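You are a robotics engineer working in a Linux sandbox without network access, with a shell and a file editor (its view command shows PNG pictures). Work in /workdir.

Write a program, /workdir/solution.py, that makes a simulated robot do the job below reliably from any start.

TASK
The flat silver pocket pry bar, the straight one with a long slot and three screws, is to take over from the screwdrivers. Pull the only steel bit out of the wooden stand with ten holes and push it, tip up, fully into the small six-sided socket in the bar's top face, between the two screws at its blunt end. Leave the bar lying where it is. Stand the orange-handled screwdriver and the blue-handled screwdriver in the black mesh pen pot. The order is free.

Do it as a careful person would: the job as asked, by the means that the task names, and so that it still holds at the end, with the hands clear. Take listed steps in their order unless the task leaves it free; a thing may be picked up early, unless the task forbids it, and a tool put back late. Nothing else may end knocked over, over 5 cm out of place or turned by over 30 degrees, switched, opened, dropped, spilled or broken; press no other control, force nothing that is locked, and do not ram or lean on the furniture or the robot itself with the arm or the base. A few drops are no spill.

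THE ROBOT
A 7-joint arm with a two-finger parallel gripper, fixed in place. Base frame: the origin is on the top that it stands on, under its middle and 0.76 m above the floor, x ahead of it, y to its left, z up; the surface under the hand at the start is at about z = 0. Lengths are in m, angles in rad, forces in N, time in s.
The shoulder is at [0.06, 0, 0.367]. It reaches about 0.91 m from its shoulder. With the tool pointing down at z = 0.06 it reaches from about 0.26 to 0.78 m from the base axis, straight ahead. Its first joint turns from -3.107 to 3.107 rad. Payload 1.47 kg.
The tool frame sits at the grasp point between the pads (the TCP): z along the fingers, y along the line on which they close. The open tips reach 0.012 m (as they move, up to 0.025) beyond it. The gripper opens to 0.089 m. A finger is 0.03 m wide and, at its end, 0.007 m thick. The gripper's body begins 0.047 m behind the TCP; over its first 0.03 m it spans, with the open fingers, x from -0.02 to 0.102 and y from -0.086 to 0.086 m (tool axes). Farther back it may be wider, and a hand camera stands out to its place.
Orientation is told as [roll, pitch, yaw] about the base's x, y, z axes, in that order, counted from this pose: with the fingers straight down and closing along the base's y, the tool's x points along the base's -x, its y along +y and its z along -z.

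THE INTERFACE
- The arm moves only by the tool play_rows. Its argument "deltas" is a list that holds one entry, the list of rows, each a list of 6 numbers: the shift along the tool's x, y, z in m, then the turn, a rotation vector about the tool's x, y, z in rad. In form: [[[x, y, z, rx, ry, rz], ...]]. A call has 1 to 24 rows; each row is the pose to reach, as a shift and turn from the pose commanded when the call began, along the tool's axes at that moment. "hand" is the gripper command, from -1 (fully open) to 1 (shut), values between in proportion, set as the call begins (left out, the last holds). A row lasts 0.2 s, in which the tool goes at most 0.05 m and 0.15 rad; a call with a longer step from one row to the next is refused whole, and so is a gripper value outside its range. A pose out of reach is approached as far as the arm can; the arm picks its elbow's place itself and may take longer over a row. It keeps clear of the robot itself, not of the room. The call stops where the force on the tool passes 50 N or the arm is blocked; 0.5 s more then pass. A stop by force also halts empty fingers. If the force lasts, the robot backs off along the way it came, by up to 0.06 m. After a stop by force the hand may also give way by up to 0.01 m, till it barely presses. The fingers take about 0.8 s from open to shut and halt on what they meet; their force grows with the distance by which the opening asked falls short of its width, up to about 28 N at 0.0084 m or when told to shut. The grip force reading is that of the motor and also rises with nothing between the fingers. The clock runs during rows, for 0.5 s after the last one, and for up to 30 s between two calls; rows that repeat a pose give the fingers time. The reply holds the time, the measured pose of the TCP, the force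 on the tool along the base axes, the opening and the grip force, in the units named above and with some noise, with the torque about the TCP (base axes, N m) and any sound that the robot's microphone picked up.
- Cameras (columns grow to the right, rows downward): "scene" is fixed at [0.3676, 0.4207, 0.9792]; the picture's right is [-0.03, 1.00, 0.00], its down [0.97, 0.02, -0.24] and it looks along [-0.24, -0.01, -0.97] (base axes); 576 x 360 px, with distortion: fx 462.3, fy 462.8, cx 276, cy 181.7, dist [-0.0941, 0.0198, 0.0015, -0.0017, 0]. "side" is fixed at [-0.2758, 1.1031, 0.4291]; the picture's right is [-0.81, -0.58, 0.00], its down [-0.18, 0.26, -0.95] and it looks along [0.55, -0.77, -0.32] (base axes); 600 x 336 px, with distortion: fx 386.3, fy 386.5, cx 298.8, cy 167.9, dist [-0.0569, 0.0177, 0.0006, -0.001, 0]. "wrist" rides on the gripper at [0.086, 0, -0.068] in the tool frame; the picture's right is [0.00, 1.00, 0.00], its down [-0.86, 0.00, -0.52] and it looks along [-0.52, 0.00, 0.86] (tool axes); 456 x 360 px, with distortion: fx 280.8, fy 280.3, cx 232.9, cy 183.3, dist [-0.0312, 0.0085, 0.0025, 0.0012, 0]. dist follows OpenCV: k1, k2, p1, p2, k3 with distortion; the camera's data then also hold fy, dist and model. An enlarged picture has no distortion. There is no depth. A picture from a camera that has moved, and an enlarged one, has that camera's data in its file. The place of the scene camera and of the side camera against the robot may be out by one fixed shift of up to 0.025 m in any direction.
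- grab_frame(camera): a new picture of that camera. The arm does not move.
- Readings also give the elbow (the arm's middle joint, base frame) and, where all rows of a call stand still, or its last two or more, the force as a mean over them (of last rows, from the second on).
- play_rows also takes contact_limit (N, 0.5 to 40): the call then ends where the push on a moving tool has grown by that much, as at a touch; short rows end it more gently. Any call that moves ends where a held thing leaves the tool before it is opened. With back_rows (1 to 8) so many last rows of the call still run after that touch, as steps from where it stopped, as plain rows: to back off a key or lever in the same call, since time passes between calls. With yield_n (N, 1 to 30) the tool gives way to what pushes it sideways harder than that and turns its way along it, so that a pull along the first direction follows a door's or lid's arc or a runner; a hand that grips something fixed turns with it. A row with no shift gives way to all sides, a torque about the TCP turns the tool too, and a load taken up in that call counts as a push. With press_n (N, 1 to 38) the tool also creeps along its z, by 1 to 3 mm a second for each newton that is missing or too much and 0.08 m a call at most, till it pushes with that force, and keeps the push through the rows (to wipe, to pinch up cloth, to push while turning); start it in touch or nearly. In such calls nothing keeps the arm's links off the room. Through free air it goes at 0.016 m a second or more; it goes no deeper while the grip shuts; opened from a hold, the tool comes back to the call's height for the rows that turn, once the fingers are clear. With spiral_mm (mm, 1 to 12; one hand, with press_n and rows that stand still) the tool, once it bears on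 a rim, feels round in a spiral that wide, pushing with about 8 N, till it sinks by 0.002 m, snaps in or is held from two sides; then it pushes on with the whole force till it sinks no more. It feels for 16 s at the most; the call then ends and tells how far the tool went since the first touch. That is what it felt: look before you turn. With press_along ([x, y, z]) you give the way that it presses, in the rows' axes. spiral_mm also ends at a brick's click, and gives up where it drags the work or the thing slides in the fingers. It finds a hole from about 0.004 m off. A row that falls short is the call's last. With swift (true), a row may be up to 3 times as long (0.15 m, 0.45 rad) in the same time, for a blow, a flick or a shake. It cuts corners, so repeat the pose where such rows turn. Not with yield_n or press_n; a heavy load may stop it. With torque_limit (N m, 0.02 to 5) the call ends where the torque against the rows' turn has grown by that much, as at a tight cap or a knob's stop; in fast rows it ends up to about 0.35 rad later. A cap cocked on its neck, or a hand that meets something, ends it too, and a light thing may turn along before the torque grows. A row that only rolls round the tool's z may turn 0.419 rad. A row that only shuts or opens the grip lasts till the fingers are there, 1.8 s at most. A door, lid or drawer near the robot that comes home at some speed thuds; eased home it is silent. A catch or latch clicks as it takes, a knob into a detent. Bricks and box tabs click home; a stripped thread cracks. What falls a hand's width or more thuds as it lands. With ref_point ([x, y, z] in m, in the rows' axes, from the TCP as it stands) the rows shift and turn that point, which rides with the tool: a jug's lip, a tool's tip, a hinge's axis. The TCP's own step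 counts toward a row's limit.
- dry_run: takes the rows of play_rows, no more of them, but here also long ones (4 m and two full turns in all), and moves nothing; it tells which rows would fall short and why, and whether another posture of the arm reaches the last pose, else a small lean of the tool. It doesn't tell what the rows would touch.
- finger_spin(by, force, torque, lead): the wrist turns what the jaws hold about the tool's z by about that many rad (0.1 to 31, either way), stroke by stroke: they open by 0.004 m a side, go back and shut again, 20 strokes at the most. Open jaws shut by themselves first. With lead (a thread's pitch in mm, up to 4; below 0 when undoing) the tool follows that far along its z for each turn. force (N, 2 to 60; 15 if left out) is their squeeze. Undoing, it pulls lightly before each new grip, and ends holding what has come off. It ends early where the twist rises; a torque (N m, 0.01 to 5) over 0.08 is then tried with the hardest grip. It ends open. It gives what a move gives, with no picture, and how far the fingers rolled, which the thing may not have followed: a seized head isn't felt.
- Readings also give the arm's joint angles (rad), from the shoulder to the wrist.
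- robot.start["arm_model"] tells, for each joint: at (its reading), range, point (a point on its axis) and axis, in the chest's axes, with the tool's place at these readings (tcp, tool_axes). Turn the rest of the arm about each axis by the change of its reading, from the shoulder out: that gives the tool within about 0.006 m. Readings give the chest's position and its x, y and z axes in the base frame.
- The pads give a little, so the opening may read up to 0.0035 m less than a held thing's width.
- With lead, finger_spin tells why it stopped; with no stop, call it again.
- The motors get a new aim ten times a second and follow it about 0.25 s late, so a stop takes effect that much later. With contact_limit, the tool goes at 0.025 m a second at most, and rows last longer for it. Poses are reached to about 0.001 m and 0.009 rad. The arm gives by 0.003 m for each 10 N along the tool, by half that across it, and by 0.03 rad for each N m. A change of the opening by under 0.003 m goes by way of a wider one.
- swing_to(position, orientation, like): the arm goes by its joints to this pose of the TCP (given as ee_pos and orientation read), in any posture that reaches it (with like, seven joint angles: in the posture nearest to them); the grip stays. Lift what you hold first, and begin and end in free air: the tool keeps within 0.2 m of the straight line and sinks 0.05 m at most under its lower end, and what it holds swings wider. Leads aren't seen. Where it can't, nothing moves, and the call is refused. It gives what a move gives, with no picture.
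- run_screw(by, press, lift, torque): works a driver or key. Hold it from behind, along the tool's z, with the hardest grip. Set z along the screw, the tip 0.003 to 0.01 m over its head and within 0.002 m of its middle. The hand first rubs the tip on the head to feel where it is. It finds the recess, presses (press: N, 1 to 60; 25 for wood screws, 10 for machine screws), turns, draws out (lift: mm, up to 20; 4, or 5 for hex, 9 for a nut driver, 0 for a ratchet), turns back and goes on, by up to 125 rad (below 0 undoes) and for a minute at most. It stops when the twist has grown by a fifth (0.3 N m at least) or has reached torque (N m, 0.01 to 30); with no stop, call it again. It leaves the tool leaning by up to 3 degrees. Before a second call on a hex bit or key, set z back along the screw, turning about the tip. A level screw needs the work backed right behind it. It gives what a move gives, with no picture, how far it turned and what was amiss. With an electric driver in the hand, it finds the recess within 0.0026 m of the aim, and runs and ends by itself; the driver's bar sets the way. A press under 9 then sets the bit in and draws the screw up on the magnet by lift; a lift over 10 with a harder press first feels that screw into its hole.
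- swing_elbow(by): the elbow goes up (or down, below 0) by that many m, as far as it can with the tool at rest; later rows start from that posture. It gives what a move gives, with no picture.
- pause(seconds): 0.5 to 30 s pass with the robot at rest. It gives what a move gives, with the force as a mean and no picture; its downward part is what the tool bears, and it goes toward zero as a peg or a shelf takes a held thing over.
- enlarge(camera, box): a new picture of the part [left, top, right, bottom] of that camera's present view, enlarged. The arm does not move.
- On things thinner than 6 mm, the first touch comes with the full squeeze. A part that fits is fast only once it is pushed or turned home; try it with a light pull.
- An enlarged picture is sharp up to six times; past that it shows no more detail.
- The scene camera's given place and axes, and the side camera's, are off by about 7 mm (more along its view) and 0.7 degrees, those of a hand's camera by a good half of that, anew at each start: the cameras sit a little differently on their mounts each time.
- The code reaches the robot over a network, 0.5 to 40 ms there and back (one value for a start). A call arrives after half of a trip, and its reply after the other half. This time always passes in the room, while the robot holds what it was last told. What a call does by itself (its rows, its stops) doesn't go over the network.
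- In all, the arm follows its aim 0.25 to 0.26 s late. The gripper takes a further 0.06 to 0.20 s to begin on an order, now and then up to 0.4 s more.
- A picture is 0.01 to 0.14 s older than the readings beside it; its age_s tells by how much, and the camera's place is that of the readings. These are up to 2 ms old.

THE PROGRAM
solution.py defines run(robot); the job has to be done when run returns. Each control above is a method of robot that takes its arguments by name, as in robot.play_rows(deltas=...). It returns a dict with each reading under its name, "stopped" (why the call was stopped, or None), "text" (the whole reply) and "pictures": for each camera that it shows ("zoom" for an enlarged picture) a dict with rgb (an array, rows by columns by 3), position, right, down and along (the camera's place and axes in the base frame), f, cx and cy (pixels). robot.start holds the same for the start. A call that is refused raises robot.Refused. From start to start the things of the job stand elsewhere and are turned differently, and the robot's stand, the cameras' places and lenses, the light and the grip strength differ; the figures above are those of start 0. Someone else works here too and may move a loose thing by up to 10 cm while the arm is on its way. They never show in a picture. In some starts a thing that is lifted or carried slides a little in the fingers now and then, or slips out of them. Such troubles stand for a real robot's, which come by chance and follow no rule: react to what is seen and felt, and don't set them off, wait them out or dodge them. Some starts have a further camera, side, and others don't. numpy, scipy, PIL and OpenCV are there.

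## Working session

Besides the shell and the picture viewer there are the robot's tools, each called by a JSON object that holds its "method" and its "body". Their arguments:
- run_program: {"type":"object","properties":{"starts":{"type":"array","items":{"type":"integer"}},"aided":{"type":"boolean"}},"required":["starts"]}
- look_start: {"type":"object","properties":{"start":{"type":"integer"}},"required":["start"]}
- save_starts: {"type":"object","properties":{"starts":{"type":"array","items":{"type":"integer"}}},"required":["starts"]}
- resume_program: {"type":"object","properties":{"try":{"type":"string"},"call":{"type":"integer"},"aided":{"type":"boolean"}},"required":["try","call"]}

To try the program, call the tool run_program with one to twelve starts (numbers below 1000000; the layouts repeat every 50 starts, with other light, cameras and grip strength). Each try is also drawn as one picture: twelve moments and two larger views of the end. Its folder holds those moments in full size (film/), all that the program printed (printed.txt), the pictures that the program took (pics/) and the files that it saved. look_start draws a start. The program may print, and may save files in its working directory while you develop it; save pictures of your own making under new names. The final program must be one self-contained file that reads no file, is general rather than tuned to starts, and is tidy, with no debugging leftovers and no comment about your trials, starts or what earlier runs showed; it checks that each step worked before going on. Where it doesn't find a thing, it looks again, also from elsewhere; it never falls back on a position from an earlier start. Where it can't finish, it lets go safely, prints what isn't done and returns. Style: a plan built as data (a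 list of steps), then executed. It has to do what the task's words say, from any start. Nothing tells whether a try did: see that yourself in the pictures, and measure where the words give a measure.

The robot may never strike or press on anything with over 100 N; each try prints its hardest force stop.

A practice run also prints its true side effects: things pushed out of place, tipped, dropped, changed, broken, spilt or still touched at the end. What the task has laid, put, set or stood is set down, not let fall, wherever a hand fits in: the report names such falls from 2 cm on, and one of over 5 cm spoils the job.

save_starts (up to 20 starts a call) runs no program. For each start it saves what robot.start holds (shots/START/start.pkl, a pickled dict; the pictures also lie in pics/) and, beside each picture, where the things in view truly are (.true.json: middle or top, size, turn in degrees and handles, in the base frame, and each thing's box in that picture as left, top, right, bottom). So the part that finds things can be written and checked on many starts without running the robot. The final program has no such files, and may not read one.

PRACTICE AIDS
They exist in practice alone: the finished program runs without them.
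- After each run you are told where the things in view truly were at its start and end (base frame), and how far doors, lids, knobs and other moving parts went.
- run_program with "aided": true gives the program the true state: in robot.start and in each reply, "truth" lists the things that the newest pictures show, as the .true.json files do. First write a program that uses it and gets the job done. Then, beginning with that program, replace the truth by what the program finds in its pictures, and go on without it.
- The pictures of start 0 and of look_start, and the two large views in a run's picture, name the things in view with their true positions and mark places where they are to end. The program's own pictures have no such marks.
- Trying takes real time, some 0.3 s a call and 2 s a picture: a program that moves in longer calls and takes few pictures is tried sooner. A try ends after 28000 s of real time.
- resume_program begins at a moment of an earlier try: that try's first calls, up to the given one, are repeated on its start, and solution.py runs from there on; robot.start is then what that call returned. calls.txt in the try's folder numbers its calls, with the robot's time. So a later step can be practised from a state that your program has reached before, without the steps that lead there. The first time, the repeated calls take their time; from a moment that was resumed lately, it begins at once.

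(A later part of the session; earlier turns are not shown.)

```bash
cd /workdir; cat src/30_vision.py
```

```text
def project(K, camera, points):
    local = carry(np.linalg.inv(camera), points) @ K.T
    return local[..., :2] / np.maximum(local[..., 2:], 1e-6)


class View:
    """A picture with its camera's pose (x right, y down, z along the view), as given and as corrected."""

    def __init__(self, picture, correction=np.eye(4)):
        self.rgb = picture["rgb"].astype(np.float32)
        self.size = np.array(self.rgb.shape[1::-1])
        self.given = pose(picture["position"], np.c_[picture["right"], picture["down"], picture["along"]])
        self.camera = self.given @ correction
        self.K = np.array([[picture["f"], 0, picture["cx"]], [0, picture["f"], picture["cy"]], [0, 0, 1]])

    def flatten(self, plane, half, pitch):
        """The picture laid onto a frame's x-y plane, `half` cells to each side, and which cells it covers."""
        local = np.linalg.inv(self.camera) @ plane
        cells = np.array([[pitch, 0, -half * pitch], [0, pitch, -half * pitch], [0, 0, 1]])
        H, size = self.K @ local[:3, [0, 1, 3]] @ cells, (2 * half + 1,) * 2
        shrink = pitch * self.K[0, 0] / np.linalg.norm(local[:3, 3])
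        rgb = cv2.GaussianBlur(self.rgb, (0, 0), 0.4 * shrink) if shrink > 1.2 else self.rgb
        flags = cv2.WARP_INVERSE_MAP | cv2.INTER_LINEAR
        covered = cv2.warpPerspective(np.ones(rgb.shape[:2], np.float32), H, size, flags=flags)
        return cv2.warpPerspective(rgb, H, size, flags=flags, borderMode=cv2.BORDER_REPLICATE), covered

    def stands_out(self, colour, points, radius):
        """How much more of a colour there is within a radius of each point than farther out."""
        size = self.K[0, 0] * radius / np.linalg.norm(points - self.camera[:3, 3], axis=-1).mean()
        share = colour(self.rgb).astype(np.float32)
        cells = np.clip(project(self.K, self.camera, points), 0, self.size - 1).astype(int)
        return (blur(share, 0.5 * size) - blur(share, 3 * size))[cells[..., 1], cells[..., 0]]

    def cover(self, *bodies):
        """Where in the picture the convex bodies are that sets of points span."""
        mask = np.zeros(self.rgb.shape[:2], np.uint8)
        for points in bodies:
            corners = np.clip(project(self.K, self.camera, points), -5000, 5000)
            cv2.fillConvexPoly(mask, cv2.convexHull(np.rint(corners).astype(np.int32)), 1)
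        return mask > 0

    def specks(self, where, count):
        """Points on the lines of sight through the most marked small light spots in a part of the picture."""
        level, disc = blur(np.sqrt(self.rgb[..., 2]), 1), cv2.getStructuringElement(cv2.MORPH_ELLIPSE, (17, 17))
        around = cv2.dilate(cv2.erode(np.where(where, level, level.max()), disc) * where, disc)
        peaks, points = blur((level - around) * where, 3), []
        while len(points) < count and peaks.max() > 0.9:
            pixel = cv2.minMaxLoc(peaks)[3]
            log('speck %.2f' % peaks.max(), pixel)  # dev
            points.append(carry(self.camera, np.linalg.solve(self.K, [*pixel, 1])))
            cv2.circle(peaks, pixel, 26, 0, -1)
        return points


def blur(image, sigma):
    return cv2.GaussianBlur(image, (0, 0), sigma)


def edge_field(rgb):
    """Edge directions as (cos, sin) of twice their angle: about 1 long on a clean edge of either polarity."""
    level = blur(np.sqrt(rgb + 6) / 4.5, 0.8)
    gx, gy = cv2.Sobel(level, cv2.CV_32F, 1, 0) / 8, cv2.Sobel(level, cv2.CV_32F, 0, 1) / 8
    energy = (gx * gx + gy * gy).mean(2)
    field = np.dstack([(gx * gx - gy * gy).mean(2), 2 * (gx * gy).mean(2)])
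    return field / (0.5 * energy + 1.3 * blur(energy, 2.5) + 0.012 ** 2)[..., None]


def tint(hue, spread, saturation):
    def share(rgb):
        h, s, v = cv2.split(cv2.cvtColor(blur(rgb, 0.8) / 255, cv2.COLOR_RGB2HSV))
        return (np.clip(2 - np.abs(wrap(h - hue, 360)) / spread, 0, 1) * np.clip((s - saturation) / 0.15, 0, 1)
                * np.clip(v / 0.06 - 0.5, 0, 1))
    return share


def light(rgb):
    level = rgb.min(2)
    return np.tanh((level - blur(level, 12)) / 40)


def steel(rgb):
    """How grey the picture is, as against wood."""
    return 6 * np.minimum(rgb[..., 2] / (rgb[..., 0] + 20), 0.9)


def circle(radius, x=0.0, y=0.0, corners=32):
    return ring(radius, 0, corners)[:, :2] + (x, y)


def box(left, right, half_width):
    return np.array([(left, -half_width), (right, -half_width), (right, half_width), (left, half_width)])


def stroke(points):
    """An open line, as a polygon that goes there and back."""
    return np.vstack([points, points[-2:0:-1]])


def mirrored(profile):
    return np.vstack([profile, profile[::-1] * [1, -1]])


class Shape:
    """A thing seen from above, as marks (height, colour or None for an outline, polygons) that all have to show."""

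    def __init__(self, period, *marks):
        self.period, self.marks = period, marks
        self.reach = max(np.linalg.norm(polygon, axis=1).max() for mark in marks for polygon in mark[2])

    def extent(self, T, margin=0.0):
        """Points that span the shape, with a margin, at a pose."""
        points = np.vstack([np.c_[p, np.full(len(p), z)] for z, _, polygons in self.marks for p in polygons])
        return (carry(T, points) + ring(margin, 0, 4)[:, None]).reshape(-1, 3)

    def stencil(self, mark, yaw, half, pitch):
        _, colour, polygons = mark
        polygons = [polygon @ turn(UP, yaw)[:2, :2].T / pitch + half for polygon in polygons]
        image = np.zeros((2 * half + 1, 2 * half + 1, 1 if colour else 2), np.float32)
        if colour:
            inside = cv2.fillPoly(image[..., 0], [np.rint(p * 16).astype(np.int32) for p in polygons], 1, shift=4)
            around = cv2.dilate(inside, np.ones((7, 7))) - cv2.dilate(inside, np.ones((3, 3)))
            return (inside / inside.sum() - around / around.sum())[..., None]
        starts = np.vstack(polygons)
        sides = np.vstack([np.roll(polygon, -1, 0) for polygon in polygons]) - starts
        lengths = np.linalg.norm(sides, axis=1)
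        side = np.repeat(np.arange(len(sides)), np.ceil(lengths).astype(int))
        counts = np.bincount(side)[side]
        points = starts[side] + sides[side] * ((np.arange(len(side)) - np.searchsorted(side, side) + 0.5) / counts)[:, None]
        values = -heading(2 * bearing(sides))[side, :2] * (lengths[side] / counts / lengths.sum())[:, None]
        cells, rest = points.astype(int), points % 1
        for step in product((0, 1), repeat=2):
            share = np.abs(1 - np.array(step) - rest).prod(1, keepdims=True)
            np.add.at(image, (cells[:, 1] + step[1], cells[:, 0] + step[0]), values * share)
        return image

    def scores(self, view, plane, span, pitch, yaws, pool=1):
        """The fit at each yaw and each cell within `span` cells of the plane's origin; a cell is `pool` pitches wide."""
        half = int(self.reach / pitch / pool) + 5
        total = np.ones((len(yaws), 2 * span + 1, 2 * span + 1), np.float32)
        for mark in self.marks:
            rgb, covered = view.flatten(shifted(plane, mark[0] * plane[:3, 2]), (span + half) * pool, pitch)
            layer = (np.atleast_3d((mark[1] or edge_field)(rgb)) * covered[..., None]).astype(np.float32)
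            layer = np.atleast_3d(blur(layer, 0.4 * pool)[::pool, ::pool] if pool > 1 else layer).copy()
            for i, yaw in enumerate(yaws):
                total[i] *= np.maximum(cv2.matchTemplate(layer, self.stencil(mark, yaw, half, pitch * pool), cv2.TM_CCORR), 0.02)
        return total ** (1 / len(self.marks))

    def search(self, view, plane, radius, pitch, swing=np.pi, count=1):
        """The best fits near a pose and in its plane, as (score, pose)."""
        pool = 2 if radius > 25 * pitch else 1
        cell = pool * pitch
        step, span = 2 * cell / self.reach, int(radius / cell) + 1
        if swing >= self.period / 2:
            yaws = np.linspace(0, self.period, int(self.period / step) + 1, endpoint=False)
        else:
            yaws = np.arange(-np.ceil(swing / step), np.ceil(swing / step) + 1) * step
        total = self.scores(view, plane, span, pitch, yaws, pool)
        best, fits = total.max(0), []
        for _ in range(count):
            row, column = np.unravel_index(best.argmax(), best.shape)
            guess = pose([(column - span) * cell, (row - span) * cell, 0], turn(UP, yaws[total[:, row, column].argmax()]))
            fits.append(self.polish(view, plane @ guess, pitch, pool + 1))
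            cv2.circle(best, (int(column), int(row)), int(0.6 * self.reach / cell), -1, -1)
        return sorted(fits, key=lambda fit: -fit[0])

    def polish(self, view, plane, pitch, span):
        step = pitch / self.reach
        total = self.scores(view, plane, span, pitch, np.arange(-span, span + 1) * step if self.period else np.zeros(1))
        top = np.array(np.unravel_index(total.argmax(), total.shape))
        place = top - (np.array(total.shape) - 1) / 2
        for axis, ahead in enumerate(np.eye(3, dtype=int)):
            if 0 < top[axis] < total.shape[axis] - 1:
                a, b, c = (total[tuple(top + k * ahead)] for k in (-1, 0, 1))
                place[axis] += (a - c) / (2 * (a - 2 * b + c) - 1e-9)
        return float(total.max()), plane @ pose([place[2] * pitch, place[1] * pitch, 0], turn(UP, place[0] * step))


COLOURS = {"orange": tint(12, 9, 0.45), "blue": tint(212, 28, 0.2)}
HANDLES = {name: Shape(2 * np.pi, (0, None, [mirrored(DRIVER_PROFILE[:7])]), (0, colour, [mirrored(DRIVER_PROFILE[:4])]))
           for name, colour in COLOURS.items()}
SHAFT = Shape(2 * np.pi, (0, None, [box(0.006, DRIVER_TIP, 0.003)]))
RIM = Shape(0, (0, None, [circle(POT_RADIUS)]))
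BAR_OUTLINE = np.array([(-63, 9), (-63, -9), (30, -9), (78, -9), (78, -2.5), (67.3, -2.5), (67.3, 2.5), (78, 2.5), (78, 9),
                        (47.3, 9), (48.8, 5.8), (47, 3.3), (43, 1.6), (32, 9)]) / 1000
BAR_SCREWS = [circle(0.0041, -0.049), circle(0.0041, 0.0365, -0.001), circle(0.0041, 0.0616)]
BAR_SLOT = box(-0.037, 0.024, 0.004)
HEXAGON = circle(SOCKET_MOUTH / np.sqrt(3), corners=6)[:, ::-1]
SHAPES = {
    "stand": Shape(np.pi, (0, None, [box(-0.064, 0.064, 0.028)]), (0, None, [circle(0.0041, x, y) for x, y, _ in STAND_HOLES])),
    "bar": Shape(2 * np.pi, (0, None, [BAR_OUTLINE]), (0, light, [box(-0.063, 0.007, 0.009)]),
                 (0, light, [box(0.007, 0.078, 0.009)]),
                 (0, None, [box(x, x, 0.008) for x in (-0.078, -0.063, 0.078)]),
                 (0, None, BAR_SCREWS + [HEXAGON + SOCKET[:2], BAR_SLOT])),
    "pot": Shape(0, *RIM.marks, (POT_FLOOR - POT_HEIGHT, None, [circle(POT_RADIUS - 0.001)])),
    **{name: Shape(2 * np.pi, *handle.marks, *SHAFT.marks) for name, handle in HANDLES.items()},
}
BIT_OUTLINE = np.array([(-1.5, 3), (2, 2.9), (7.5, 1.6), (12.5, 1.6)]) / 1000      # one side of its taper and tip
BIT_FLAT = box(-0.0125, -0.0015, 0.00183)
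BIT_EDGES = [(BIT_RADIUS, BIT_FLAT[2:]), (0, BIT_OUTLINE[1:3]), (0, BIT_OUTLINE[2:])]
LYING_BIT = Shape(2 * np.pi, *[(z, None, [edge * [1, side]]) for z, edge in BIT_EDGES for side in (1, -1)],
                  (0, None, [BIT_FLAT[2:] * [1, side] for side in (1.94, -1.94)]),
                  (BIT_RADIUS, None, [box(-0.0125, -0.0125, 0.0018)]), (0.0012, None, [box(0.0125, 0.0125, 0.0012)]))
BIT_ON_WOOD = Shape(2 * np.pi, *LYING_BIT.marks, (BIT_RADIUS, steel, [BIT_FLAT]), (0.001, steel, [mirrored(BIT_OUTLINE)]),
                    (0.0005, steel, [box(0.0055, 0.0125, 0.0016)]))
UPRIGHT_BIT = Shape(0, *[(z, None, [circle(radius)]) for z, radius in ((0, 0.0034), (0.011, 0.0034), (BIT_LENGTH, 0.0016))])
BAR_DETAILS = Shape(2 * np.pi, *[(0, None, [polygon]) for polygon in [*BAR_SCREWS, BAR_SLOT, stroke(BAR_OUTLINE[3:9]), stroke(BAR_OUTLINE[9:])]])
HOLE = Shape(0, (0, None, [circle(0.0041)]))
STAR = Shape(np.pi / 3, (0, None, [circle(1, corners=24) * np.tile([0.00172, 0.00145, 0.00125, 0.00145], 6)[:, None]]))
FOOT = Shape(0, (0, None, [stroke(0.0034 * heading(np.linspace(-0.9, 0.9, 9))[:, :2])]))
MOUTH = Shape(np.pi / 3, (0, None, [HEXAGON]))
BLUNT_END = Shape(2 * np.pi, (0, None, [screw - SOCKET[:2] for screw in BAR_SCREWS[1:]]),
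                  (0, None, [stroke(BAR_OUTLINE[2:]) - SOCKET[:2]]))
LEVELS = {"stand": STAND_TOP, "bar": BAR_TOP, "pot": POT_HEIGHT, "orange": DRIVER_AXIS, "blue": DRIVER_AXIS}
```

```bash
cd /workdir; cat src/40_eyes.py
```

```text
SURE = {"stand": 0.45, "bar": 0.43, "pot": 0.33, "orange": 0.42, "blue": 0.36}
TOPS = {"stand": (0.064, 0.028), "bar": (0.078, 0.009)}     # half sizes of the tops on which the bit may come to lie


class Eyes:
    """Takes pictures, and keeps the places of the things and the wrist camera's calibration up to date."""

    def __init__(self, arm, planner):
        self.arm, self.planner, self.things = arm, planner, planner.things
        self.lenses = {name: View(picture) for name, picture in arm.robot.start["pictures"].items()}
        self.mount = np.linalg.inv(arm.pose) @ self.lenses["wrist"].given
        self.corrections = {name: np.eye(4) for name in self.lenses}

    def shoot(self, points=None, camera="wrist"):
        """A new picture, enlarged round the given points."""
        lens, correction = self.lenses[camera], self.corrections[camera]
        half = middle = lens.size / 2
        if points is not None:
            uv = project(lens.K, (self.arm.pose @ self.mount if camera == "wrist" else lens.given) @ correction, points)
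            half = half * np.clip((np.ptp(uv, axis=0) / lens.size).max(), 1 / 6, 1)
            middle = np.clip((uv.min(0) + uv.max(0)) / 2, half, lens.size - half)
        window = np.rint(np.r_[middle - half, middle + half]).astype(int).tolist()
        return View(self.arm.robot.enlarge(camera=camera, box=window)["pictures"]["zoom"], correction)

    def in_sight(self, points, tool):
        """The share of the points that the wrist camera sees past the hand and its load, from a tool pose."""
        lens, camera = self.lenses["wrist"], self.mount @ self.corrections["wrist"]
        points = carry(np.linalg.inv(tool), points)
        inside = np.all(np.abs(project(lens.K, camera, points) / lens.size - 0.5) < 0.5, 1)
        hand = np.vstack([*hand_balls(self.arm.opening), self.planner.load])
        towards = hand[:, :3] - camera[:3, 3]
        along = unit(points - camera[:3, 3]) @ towards.T
        hidden = (along > 0.04) & ((towards ** 2).sum(1) - along ** 2 < (hand[:, 3] + 0.003) ** 2)
        return np.mean(inside & ~hidden.any(1))

    def look_at(self, point, distance=0.3, slant=0.0, yaw=None, aside=0.0, extent=None):
        """Point the wrist camera at a place; if possible at this slant from the vertical and tool yaw, with all of `extent` in sight."""
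        paths, costs = [], []
        for angle, lean, far in product(np.arange(18) * np.pi / 9, (-0.12, 0.2, 0.54, 0.8), (1.0, 1.25, 1.5)):
            T = upright(np.zeros(3), angle) @ pose(np.zeros(3), turn([0, 1, 0], 0.54 - lean))
            T = shifted(T, point - carry(T @ self.mount, unit(np.array([aside, -0.12, 1.0])) * distance * far))
            paths.append([T])
            costs.append(abs(lean - 0.12 - slant) + (far - 1) + (0 if yaw is None else abs(wrap(angle - yaw)))
                         + (0 if extent is None else 5 * (1 - self.in_sight(extent, T))))
        self.planner.go(paths, costs, self.arm.opening, "look at a thing", margin=0.02, comfort=0.04, floor=None)
        self.arm.rest()

    def confirm(self, name, guess, camera="wrist"):
        """Check a guess in an enlargement; notes the thing's pose if it is there."""
        view = self.shoot(SHAPES[name].extent(guess, 0.022), camera)
        score, fit = SHAPES[name].search(view, guess, 0.018, 0.001, 0.08)[0]
        if name == "bar" and score > 0.3:       # its outline alone does not tell its ends apart
            fits = [BAR_DETAILS.search(view, fit @ level([0, 0], 0, yaw), 0.018, 0.0006, 0.03)[0] for yaw in (0, np.pi)]
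            detail, fit = max(fits, key=lambda fit: fit[0])
            score = np.sqrt(score * detail)
        if score > SURE[name]:
            self.things[name] = fit
        return score > SURE[name]

    def spot(self, name, view, centre, radius, camera="wrist", count=2):
        """Search a wide picture for a thing, nearer places first."""
        fits = SHAPES[name].search(view, level(centre, LEVELS[name]), radius, 0.002, count=count)
        fits.sort(key=lambda fit: 0.3 * np.linalg.norm(fit[1][:2, 3] - centre[:2]) - fit[0])
        return any(score > 0.5 * SURE[name] and self.confirm(name, guess, camera) for score, guess in fits)

    def middle(self):
        """The middle of the work: among the things found, else where the scene camera looks."""
        if len(self.things) > 1:
            return np.mean([T[:3, 3] for T in self.things.values()], 0) * [1, 1, 0]
        camera = self.lenses["scene"].given
        return onto_level(camera[:3, 3], camera[:3, 3] + camera[:3, 2], 0.0)

    def survey(self, names):
        """Find things anywhere: with the scene camera, then with both cameras from several places of the arm."""
        missing = list(names)
        for offset in [None, np.zeros(3), *ring(0.16, 0, 4)]:
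            if offset is not None:
                try:
                    self.look_at(self.middle() + offset, 0.45)
                except Snag:
                    continue
            for camera in ("scene",) if offset is None else ("wrist", "scene"):
                view = self.shoot(camera=camera)
                missing = [name for name in missing if not self.spot(name, view, self.middle(), 0.44, camera, 5)]
                if not missing:
                    return
        raise Snag("not found: %s" % ", ".join(missing))

    def refresh(self, wanted):
        """Update all the things that the wrist camera has in view; tells whether the wanted one is among them."""
        view, seen = self.shoot(), set()
        for name, T in list(self.things.items()):
            if name == wanted or name in SHAPES and self.in_sight(SHAPES[name].extent(T), self.arm.pose) > 0.9:
                score, fit = SHAPES[name].search(view, T, 0.04, 0.0015, 0.1)[0]
                if score > SURE[name] and name != wanted:
                    self.things[name] = fit
                elif score > 0.7 * SURE[name] and self.confirm(name, fit) or self.spot(name, view, T[:3, 3], 0.14):
                    seen.add(name)
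        return wanted in seen

    def inspect(self, name, **how):
        """Get a thing's exact pose from close by, wherever it has gone."""
        for _ in range(3):
            if name in self.things:
                before = self.things[name]
                self.look_at(before[:3, 3], extent=SHAPES[name].extent(before, 0.008), **how)
                if not self.refresh(name):
                    how = dict(how, slant=0.4, yaw=bearing(-self.arm.pose[:3, 0]) + 2)
                elif self.in_sight(SHAPES[name].extent(self.things[name]), self.arm.pose) > 0.85:
                    return self.things[name]
                else:
                    continue
            self.survey([name])
        raise Snag("the %s is not to be seen clearly" % name)

    def holes(self):
        """An enlargement of the stand, with the score and the place of each of its holes."""
        view = self.shoot(SHAPES["stand"].extent(self.things["stand"], 0.012))
        score, stand = SHAPES["stand"].search(view, self.things["stand"], 0.016, 0.0012, 0.06)[0]
        if score < 0.8 * SURE["stand"]:
            raise Snag("the stand is not where it was")
        self.things["stand"] = stand
        fits = [HOLE.search(view, level(hole, STAND_TOP), 0.003, 0.0003)[0] for hole in carry(stand, STAND_HOLES)]
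        return view, np.array([fit[0] for fit in fits]), np.array([fit[1][:3, 3] for fit in fits])

    def align(self, tools, cameras):
        """Split the camera's offsets from the tool's readings into a part that turns with the hand and one that does not."""
        terms = np.vstack([np.c_[T[:3, :3], np.eye(3)[:, :2]] for T in tools])
        parts = np.linalg.lstsq(terms, (cameras - tools)[:, :3, 3].ravel(), rcond=None)[0]
        self.mount[:3, 3] = parts[:3]
        self.arm.bias[:2] += parts[3:]
        self.arm.note(self.arm.reply)

    def gauge(self):
        """Correct the wrist camera's place along its line of sight, by the size at which it shows the stand."""
        shape, guess = SHAPES["stand"], self.things["stand"]
        self.look_at(guess[:3, 3], extent=shape.extent(guess, 0.02))
        _, guess = shape.search(self.shoot(), guess, 0.12, 0.002, 0.1)[0]
        view, best = self.shoot(shape.extent(guess, 0.022)), SURE["stand"]
        for ahead in np.arange(-6, 7) * 0.004:
            correction = pose(ahead * UP, np.eye(3))
            view.camera = view.given @ correction
            score, _ = shape.search(view, guess, 0.01, 0.0012, 0.04)[0]
            if score > best:
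                best, self.corrections["wrist"] = score, correction
        log('RES gauge %.2f' % best, mm(self.corrections['wrist'][:3, 3]))  # dev

    def calibrate(self):
        """Correct the wrist camera's pose so that the stand's holes lie in the same places from every side."""
        rough = dict(self.things)
        self.gauge()
        centre = self.inspect("stand")[:3, 3]
        shift = centre - rough["stand"][:3, 3]
        if np.linalg.norm(shift) < 0.04:
            self.things.update({name: shifted(T, shift) for name, T in rough.items() if self.things[name] is T})
        sights, tools, yaw = [self.holes()], [self.arm.pose], bearing(-self.arm.pose[:3, 0])
        for side, distance, aside in ((-1, 0.22, -0.35), (0, 0.165, 0.0), (1, 0.22, 0.35), (0.5, 0.22, 0.0), (-0.5, 0.22, 0.0)):
            with suppress(Snag):
                if len(sights) < 4:
                    self.look_at(centre, distance, 0.42, yaw + 2.1 * side, aside)
                    sights.append(self.holes())
                    tools.append(self.arm.pose)
        given = np.array([view.given for view, _, _ in sights])
        self.align(np.array(tools), given)
        rays = np.array([carry(np.linalg.inv(view.camera), places) for view, _, places in sights])
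        clear = np.array([scores > 0.75 * np.median(scores) for _, scores, _ in sights])[..., None]

        def correction(x):
            return pose(x[:3], Rotation.from_rotvec(x[3:]).as_matrix())

        def misfit(x):
            cameras = given @ correction(x)
            places = onto_level(cameras[:, None, :3, 3], carry(cameras, rays), STAND_TOP)
            mean = (places * clear).sum(0) / np.maximum(clear.sum(0), 1)
            return np.r_[(places - mean)[clear[..., 0], :2].ravel() / 0.00015, (x - start) / [0.004, 0.004, 0.004, 0.007, 0.007, 0.007]]

        start = np.r_[self.corrections["wrist"][:3, 3], 0, 0, 0]
        fit = least_squares(misfit, start, loss="soft_l1", x_scale=0.004)
        log('RES calibration', mm(fit.x), len(sights), clear.sum(), np.percentile(np.abs(fit.fun), 80).round(1))  # dev
        if clear.sum() < 24 or np.percentile(np.abs(fit.fun), 80) > 3:
            raise Snag("the views of the stand do not agree")
        self.corrections["wrist"] = correction(fit.x)
        self.holes()

    def star(self, tip, radius=0.003):
        """Look closely for an upright bit's star-shaped tip; gives its score and pose."""
        self.arm.rest()
        view = self.shoot(tip + ring(0.015, 0, 4))
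        return STAR.search(view, level(tip, tip[2]), radius, 0.00012)[0]

    def shows(self, shape, place, least, within=0.006):
        """Whether a new picture shows a shape where it is expected."""
        self.arm.rest()
        score, fit = shape.search(self.shoot(shape.extent(place, 2 * within)), place, within, 0.0007, 0.04)[0]
        return score > least and np.linalg.norm(fit[:3, 3] - place[:3, 3]) < within

    def socket(self, view):
        """The exact pose of the socket's mouth, if the view shows it; also updates the bar's."""
        score, end = BLUNT_END.search(view, self.things["bar"] @ pose(SOCKET, np.eye(3)), 0.007, 0.00025, 0.08)[0]
        if score < 0.25:
            return None
        score, mouth = MOUTH.search(view, end, 0.0006, 0.00012, 0.0)[0]
        socket = pose((mouth if score > 0.4 else end)[:3, 3], end[:3, :3])
        self.things["bar"] = socket @ pose(-SOCKET, np.eye(3))
        return socket

    def in_pot(self, name):
        """Whether a screwdriver stands in the pot, as seen from two sides; notes its pose if so."""
        pot = self.inspect("pot")
        drivers = standing_drivers(pot)
        handles = carry(drivers, np.outer(np.linspace(-0.078, -0.022, 8), [1, 0, 0]))
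        yaw, scores = bearing(-self.arm.pose[:3, 0]), []
        for side in (-1, 1):
            self.look_at(pot[:3, 3] + 0.03 * UP, 0.26, 0.42, yaw + side * 1.2)
            scores.append(self.shoot(handles.reshape(-1, 3)).stands_out(COLOURS[name], handles, 0.012).mean(1))
        best = np.sum(scores, 0).argmax()
        log('in pot', name, np.round(np.array(scores)[:, best], 2), mm(drivers[best][:3, 3]), np.round(drivers[best][:3, 0], 2), _T.get(_NAMES[name]))  # dev
        if min(score[best] for score in scores) < 0.15:
            return False
        self.things[name + " in pot"] = drivers[best]
        return True

    def under(self, point):
        """The thing whose top is under a point, if it is not the table."""
        return next((name for name, half in TOPS.items()
                     if np.all(np.abs(carry(np.linalg.inv(self.things[name]), point)[:2]) < half)), None)

    def ground(self, origin, through, height):
        """Where a line of sight comes to a height over the stand, the bar or the table, and over which of them."""
        for name in TOPS:
            point = onto_level(origin, through, LEVELS[name] + height)
            if self.under(point) == name:
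                return point, name
        return onto_level(origin, through, height), None

    def loose_bit(self, place):
        """What is most like the bit in an enlargement round a place: its score, whether it lies or stands, and its pose."""
        view = self.shoot(place + ring(0.029, 0, 4))
        (axis, support), (foot, _) = (self.ground(view.camera[:3, 3], place, height) for height in (BIT_RADIUS, 0.0))
        shape, pitch = (BIT_ON_WOOD, 0.00025) if support == "stand" else (LYING_BIT, 0.0004)
        finds = []
        for _, rough in shape.search(view, level(axis, axis[2]), 0.018, 0.0005, count=2):
            in_slot = np.all(np.abs(carry(np.linalg.inv(self.things["bar"]), rough[:3, 3])[:2] - BAR_SLOT.mean(0)) < np.ptp(BAR_SLOT, axis=0) / 2)
            if self.under(rough[:3, 3]) == support and not in_slot and not finds:       # the slot holds the bar's own bits
                finds = [(*shape.search(view, rough @ level([0, 0], 0, yaw), 0.003, pitch, 0.08)[0], "lying bit") for yaw in (0, np.pi)]
        for _, rough in UPRIGHT_BIT.search(view, level(foot, foot[2]), 0.018, 0.0003, count=3):
            score, tip = STAR.search(view, shifted(rough, BIT_LENGTH * UP), 0.0015, 0.00012)[0]
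            finds.append((score, shifted(tip, -BIT_LENGTH * UP), "upright bit"))
        best = max(finds, key=lambda find: find[0]); t = _T.get('size fifteen star bit', {})  # dev
        log('RES loose %.2f' % best[0], best[2], mm(ends_of(best[2], best[1]).mean(0)), '%.0f' % np.degrees(bearing(best[1][:3, 0])), 'true', t.get('centre'), t.get('yaw'), t.get('foot_top_z'))  # dev
        return max(finds, key=lambda find: find[0])

    def sight_bit(self, name, guess):
        """Look closely for the loose bit from up to four sides; notes its pose once two views agree on it."""
        place, earlier = ends_of(name, guess).mean(0), []
        for side in np.array([0.5, -0.5, 0, 1]) * np.pi:
            self.look_at(place, 0.17, 0.25, bearing(guess[:3, 0]) + side, extent=place + ring(0.015, 0, 6))
            (score, fit, name), eye = self.loose_bit(place), carry(self.arm.pose, self.mount[:3, 3])
            for other_score, other, other_name, other_eye in earlier:
                apart = np.linalg.norm(ends_of(name, fit) - ends_of(other_name, other), axis=1).max()
                if score + other_score > 0.9 and apart < 0.004 and np.linalg.norm(eye - other_eye) > 0.025:
                    middle = np.average([fit[:3, 3], other[:3, 3]], 0, [score ** 3, other_score ** 3])
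                    self.things[name] = pose(middle, (fit if score > other_score else other)[:3, :3])
                    return True
            earlier.append((score, fit, name, eye))
            if len(earlier) > 1 and max(find[0] for find in earlier) < 0.36:
                break
        return False

    def specks(self, centre):
        """Places round a centre where a new picture shows something small and light on the bare table."""
        view, parts = self.shoot(), []
        for name, T in self.things.items():
            shapes = [HANDLES[name], SHAFT] if name in HANDLES else [SHAPES[name]] if name in SHAPES else []
            parts += [np.vstack([top, top * [1, 1, 0]]) for top in (shape.extent(T, 0.003) for shape in shapes)]
        table = view.cover(centre + ring(0.16, 0, 16)) & ~view.cover(*parts)
        places = [onto_level(view.camera[:3, 3], point, BIT_RADIUS) for point in view.specks(table, 3)]
        return [place for place in places if self.planner.outside(place) < 0.18]

    def comb(self, near):
        """Search the table and the tops of the stand and the bar for the loose bit, nearer places first; notes its pose."""
        grid = near * [1, 1, 0] + np.array([(x, y, 0) for x, y in product(np.arange(-3, 4) * 0.14, repeat=2)])
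        stops = [(tile, []) for tile in [near * [1, 1, 0], *grid[self.planner.outside(grid) < 0.1]]]
        for name, spots in (("stand", STAND_HOLES), ("bar", np.outer(np.arange(-2, 3), [0.03, 0, 0]))):
            stops.append((self.things[name][:3, 3], list(carry(self.things[name], spots + BIT_RADIUS * UP))))
        stops.sort(key=lambda stop: np.linalg.norm(stop[0] - near) + 0.05 * bool(stop[1]))
        for i, (centre, places) in enumerate(stops):
            with suppress(Snag):
                self.look_at(centre, 0.2 if places else 0.25, 0.2, bearing(-self.arm.pose[:3, 0]) + (2.5 if i == 1 else 0))
                finds = sorted(map(self.loose_bit, places or self.specks(centre)), key=lambda find: -find[0])
                if any(score > 0.33 and self.sight_bit(name, T) for score, T, name in finds[:2]):
                    return True
        return False
```

```bash
cd /workdir; cat src/45_hand.py src/55_plan.py
```

```text
HOLDS = {       # the good grips on a lying thing first, then those that only serve to move it
    "lying bit": [Hold([LYING_BIT_GRIP], 0.002, LYING_BIT), Hold(BIT_GRIPS, 0.002), Hold(END_GRIPS, 0.0)],
    **{name: [Hold(POT_GRIPS, 0.003, handle), Hold(HANDLE_GRIPS, 0.003), Hold(SHAFT_GRIPS, 0.003), Hold(SHAFT_GRIPS, 0.0)]
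       for name, handle in HANDLES.items()},
}


class Hand:
    """Picks things up, keeps track of what is held, and puts it down again."""

    def __init__(self, arm, planner, eyes):
        self.arm, self.planner, self.eyes, self.things = arm, planner, eyes, planner.things
        self.held = None
        self.left_at = {}       # where each thing last left the fingers

    def note(self, held):
        self.held = held
        self.planner.load = placed(held.pose, BULK[held.name]) if held else np.zeros((0, 4))

    def hold(self, name, grip):
        """Shut the fingers on a thing, and check the width between them."""
        self.arm.grip(0)
        if not grip.widths[0] < self.arm.opening < grip.widths[1]:
            raise Snag("the fingers did not get the %s" % name)
        inside = np.linalg.inv(self.arm.pose) @ self.things.pop(name)
        inside[1, 3] = np.linalg.inv(grip.pose)[1, 3]
        self.note(Held(name, inside, grip))

    def lost(self):
        return self.arm.opening < self.held.grip.widths[0]

    def check(self):
        if self.held and self.lost():
            raise Snag("the %s slipped out of the fingers" % self.held.name)

    def forget(self):
        """Note that the held thing leaves the fingers; gives its pose."""
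        place = self.arm.pose @ self.held.pose
        self.left_at[self.held.name.split()[-1]] = place[:3, 3]
        self.note(None)
        return place

    def release(self, name, place):
        """Let go of the held thing, which then goes by a name at a pose, and draw the fingers back."""
        self.arm.grip(self.held.grip.opening)
        self.forget()
        self.things[name] = place
        self.arm.move(approach(self.arm.pose)[0], 0.008)

    def descend(self, target):
        """Go through what should be free air."""
        self.arm.touch(target, 0.008, 4.0)
        self.check()
        if np.linalg.norm(self.arm.offset(target)[:3]) > 0.003:
            raise Snag("the way is not free")

    def ways_to(self, name, hold):
        """The arguments for planning a grip on a thing; earlier grips are preferred."""
        paths = [approach(self.things[name] @ grip.pose) for grip in hold.grips]
        return dict(paths=paths, costs=np.linspace(0, 0.6, len(paths)), opening=hold.grips[0].opening,
                    without=(name, self.eyes.under(self.things[name][:3, 3]) if name == "lying bit" else None), margin=hold.margin)

    def fetch(self, name, sight):
        """Pick a lying thing up by a good grip; if it lies badly for that, first move it and `sight` it anew."""
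        good = HOLDS[name][0]
        hold = next((hold for hold in HOLDS[name] if self.planner.rank(**self.ways_to(name, hold))), good)
        if hold is not good:
            self.take(name, hold)
            self.put_down()
            sight(name)
        self.take(name, good)

    def take(self, name, hold):
        self.arm.grip(hold.grips[0].opening)
        grip = hold.grips[self.planner.go(what="the %s" % name, **self.ways_to(name, hold))]
        if hold.part and not self.eyes.shows(hold.part, self.things[name], 0.2):
            raise Snag("the %s is not where it was" % name)
        target = self.things[name] @ grip.pose
        if name == "lying bit":     # so thin that the finger tips have to feel for the ground
            self.descend(shifted(target, -0.003 * target[:3, 2]))
            self.arm.grip(grip.widths[1] + 0.003)
            self.arm.touch(shifted(self.arm.pose, -0.008 * UP), 0.0006)
            self.arm.rise(0.0005)
        else:
            self.descend(target)
        self.hold(name, grip)
        self.arm.rise(0.045, 0.005)
        self.check()

    def free_spots(self, name, height):
        """Poses in the work area at which a thing lies clear of the others, and their costs."""
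        here = carry(self.arm.pose, self.held.pose[:3, 3])
        grid = self.eyes.middle()[:2] + np.array(list(product(np.arange(-0.24, 0.25, 0.03), repeat=2)))
        spots = np.array([level(xy, height, yaw) for xy in grid[self.planner.outside(grid) < 0] for yaw in np.arange(12) * np.pi / 6])
        centres, others = carry(spots, BULK[name][:, :3]), self.planner.obstacles()
        gaps = np.min([(cdist(centres[:, i, :2], others[:, :2]) - others[:, 3]).min(1) - radius
                       for i, radius in enumerate(BULK[name][:, 3])], 0)
        gaps = np.minimum(gaps, 0.02 - self.planner.outside(centres).max(1))
        costs = 30 * np.maximum(0.04 - gaps, 0) + np.linalg.norm(spots[:, :3, 3] - here, axis=1)
        best = [i for i in np.argsort(costs)[:700] if gaps[i] > 0.01]
        return spots[best], costs[best]

    def set_down(self, places, costs, **limits):
        """Bring the held thing to the best of several poses, feeling for the ground; gives that pose."""
        paths = [[shifted(T @ np.linalg.inv(self.held.pose), height * UP) for height in (0.045, 0.02, 0)] for T in places]
        index = self.planner.go(paths, costs, self.held.grip.opening, "a place for the %s" % self.held.name, **limits)
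        self.check()
        self.descend(paths[index][1])
        self.arm.touch(shifted(paths[index][2], -0.025 * UP), 0.001)
        log('RES set down', self.held.name, mm(self.arm.pose[:3, 3] - paths[index][2][:3, 3]), self.arm.reply['wrist_force'], self.arm.reply['wrist_torque'])  # dev
        self.check()
        return places[index]

    def put_down(self):
        """Put the held thing on a free spot of the table, placed well for its next grip."""
        grip, height = RESTING[self.held.name]
        spots, costs = self.free_spots(self.held.name, height)
        self.planner.load = np.zeros((0, 4))
        handy = self.planner.rank([approach(spot @ grip.pose) for spot in spots], costs, grip.opening)
        self.note(self.held)
        self.release(self.held.name, self.set_down([spots[i] for _, i, _ in handy], [cost for cost, _, _ in handy]))

    def recover(self):
        """After a snag: get clear of the table, with nothing in the hand."""
        self.arm.rest()
        if self.held and not self.lost():
            load = placed(self.arm.pose, self.planner.load)
            height = POT_HEIGHT + 0.02 if self.held.name in COLOURS and self.arm.pose[2, 3] > 0.09 else 0.04
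            self.arm.rise(max(0.0, height - (load[:, 2] - load[:, 3]).min()), 0.008)
            with suppress(Snag):
                return self.put_down()
        if self.held and self.arm.opening > 0.001:      # it still hangs between the fingers, if only by a thin part
            self.arm.touch(shifted(self.arm.pose, -0.3 * UP), 0.003)
        if self.held:
            name, place = self.held.name, self.forget()
            if name in LEVELS:
                self.things[name] = level(place[:3, 3], LEVELS[name], bearing(place[:3, 0]))
        if self.arm.pose[2, 3] < 0.2:
            self.arm.grip(min(self.arm.opening + 0.012, FULL_OPEN))
            self.arm.move(approach(self.arm.pose)[1], 0.008)
            self.arm.rise(0.05)


PLAN = [
    Step("find the things", [Job.find_things], Job.things_found, needed=True),
    Step("calibrate the wrist camera", [Job.calibrate], Job.camera_calibrated, needed=True),
    Step("seat the bit in the pry bar's socket", [Job.find_bit, Job.stand_bit_up, Job.take_bit, Job.insert_bit], Job.bit_seated),
    Step("stand the orange screwdriver in the pot", [Job.take_driver, Job.stand_driver], Job.driver_stands, ("orange",)),
    Step("stand the blue screwdriver in the pot", [Job.take_driver, Job.stand_driver], Job.driver_stands, ("blue",)),
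]
TRIES = 3       # of a step, before the other steps get their turn
ROUNDS = 4


def perform(job, step, actions):
    """Run actions of a step and give the last one's result; after a snag the hand is emptied and drawn clear."""
    try:
        return [action(job, *step.subject) for action in actions][-1]
    except Exception as snag:
        log('RES ERROR', __import__('traceback').format_exc()) if not isinstance(snag, Snag) else 0  # dev
        print("%s: %s" % (step.title, snag))
        with suppress(Snag, job.arm.robot.Refused):
            job.hand.recover()
        return False


def attempt(job, step):
    """Do a step till its check holds; tells whether it does."""
    for _ in range(TRIES):
        perform(job, step, step.actions)
        if perform(job, step, [step.check]):
            return True
    return False


def run(robot):
    job = Job(robot)
    undone = PLAN
    for _ in range(ROUNDS):
        for step in undone:
            if not attempt(job, step) and step.needed:
                break
        undone = [step for step in PLAN if not perform(job, step, [step.check])]
        if not undone:
            break
    job.withdraw()
    for step in undone:
        print("Not done: %s" % step.title)
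```

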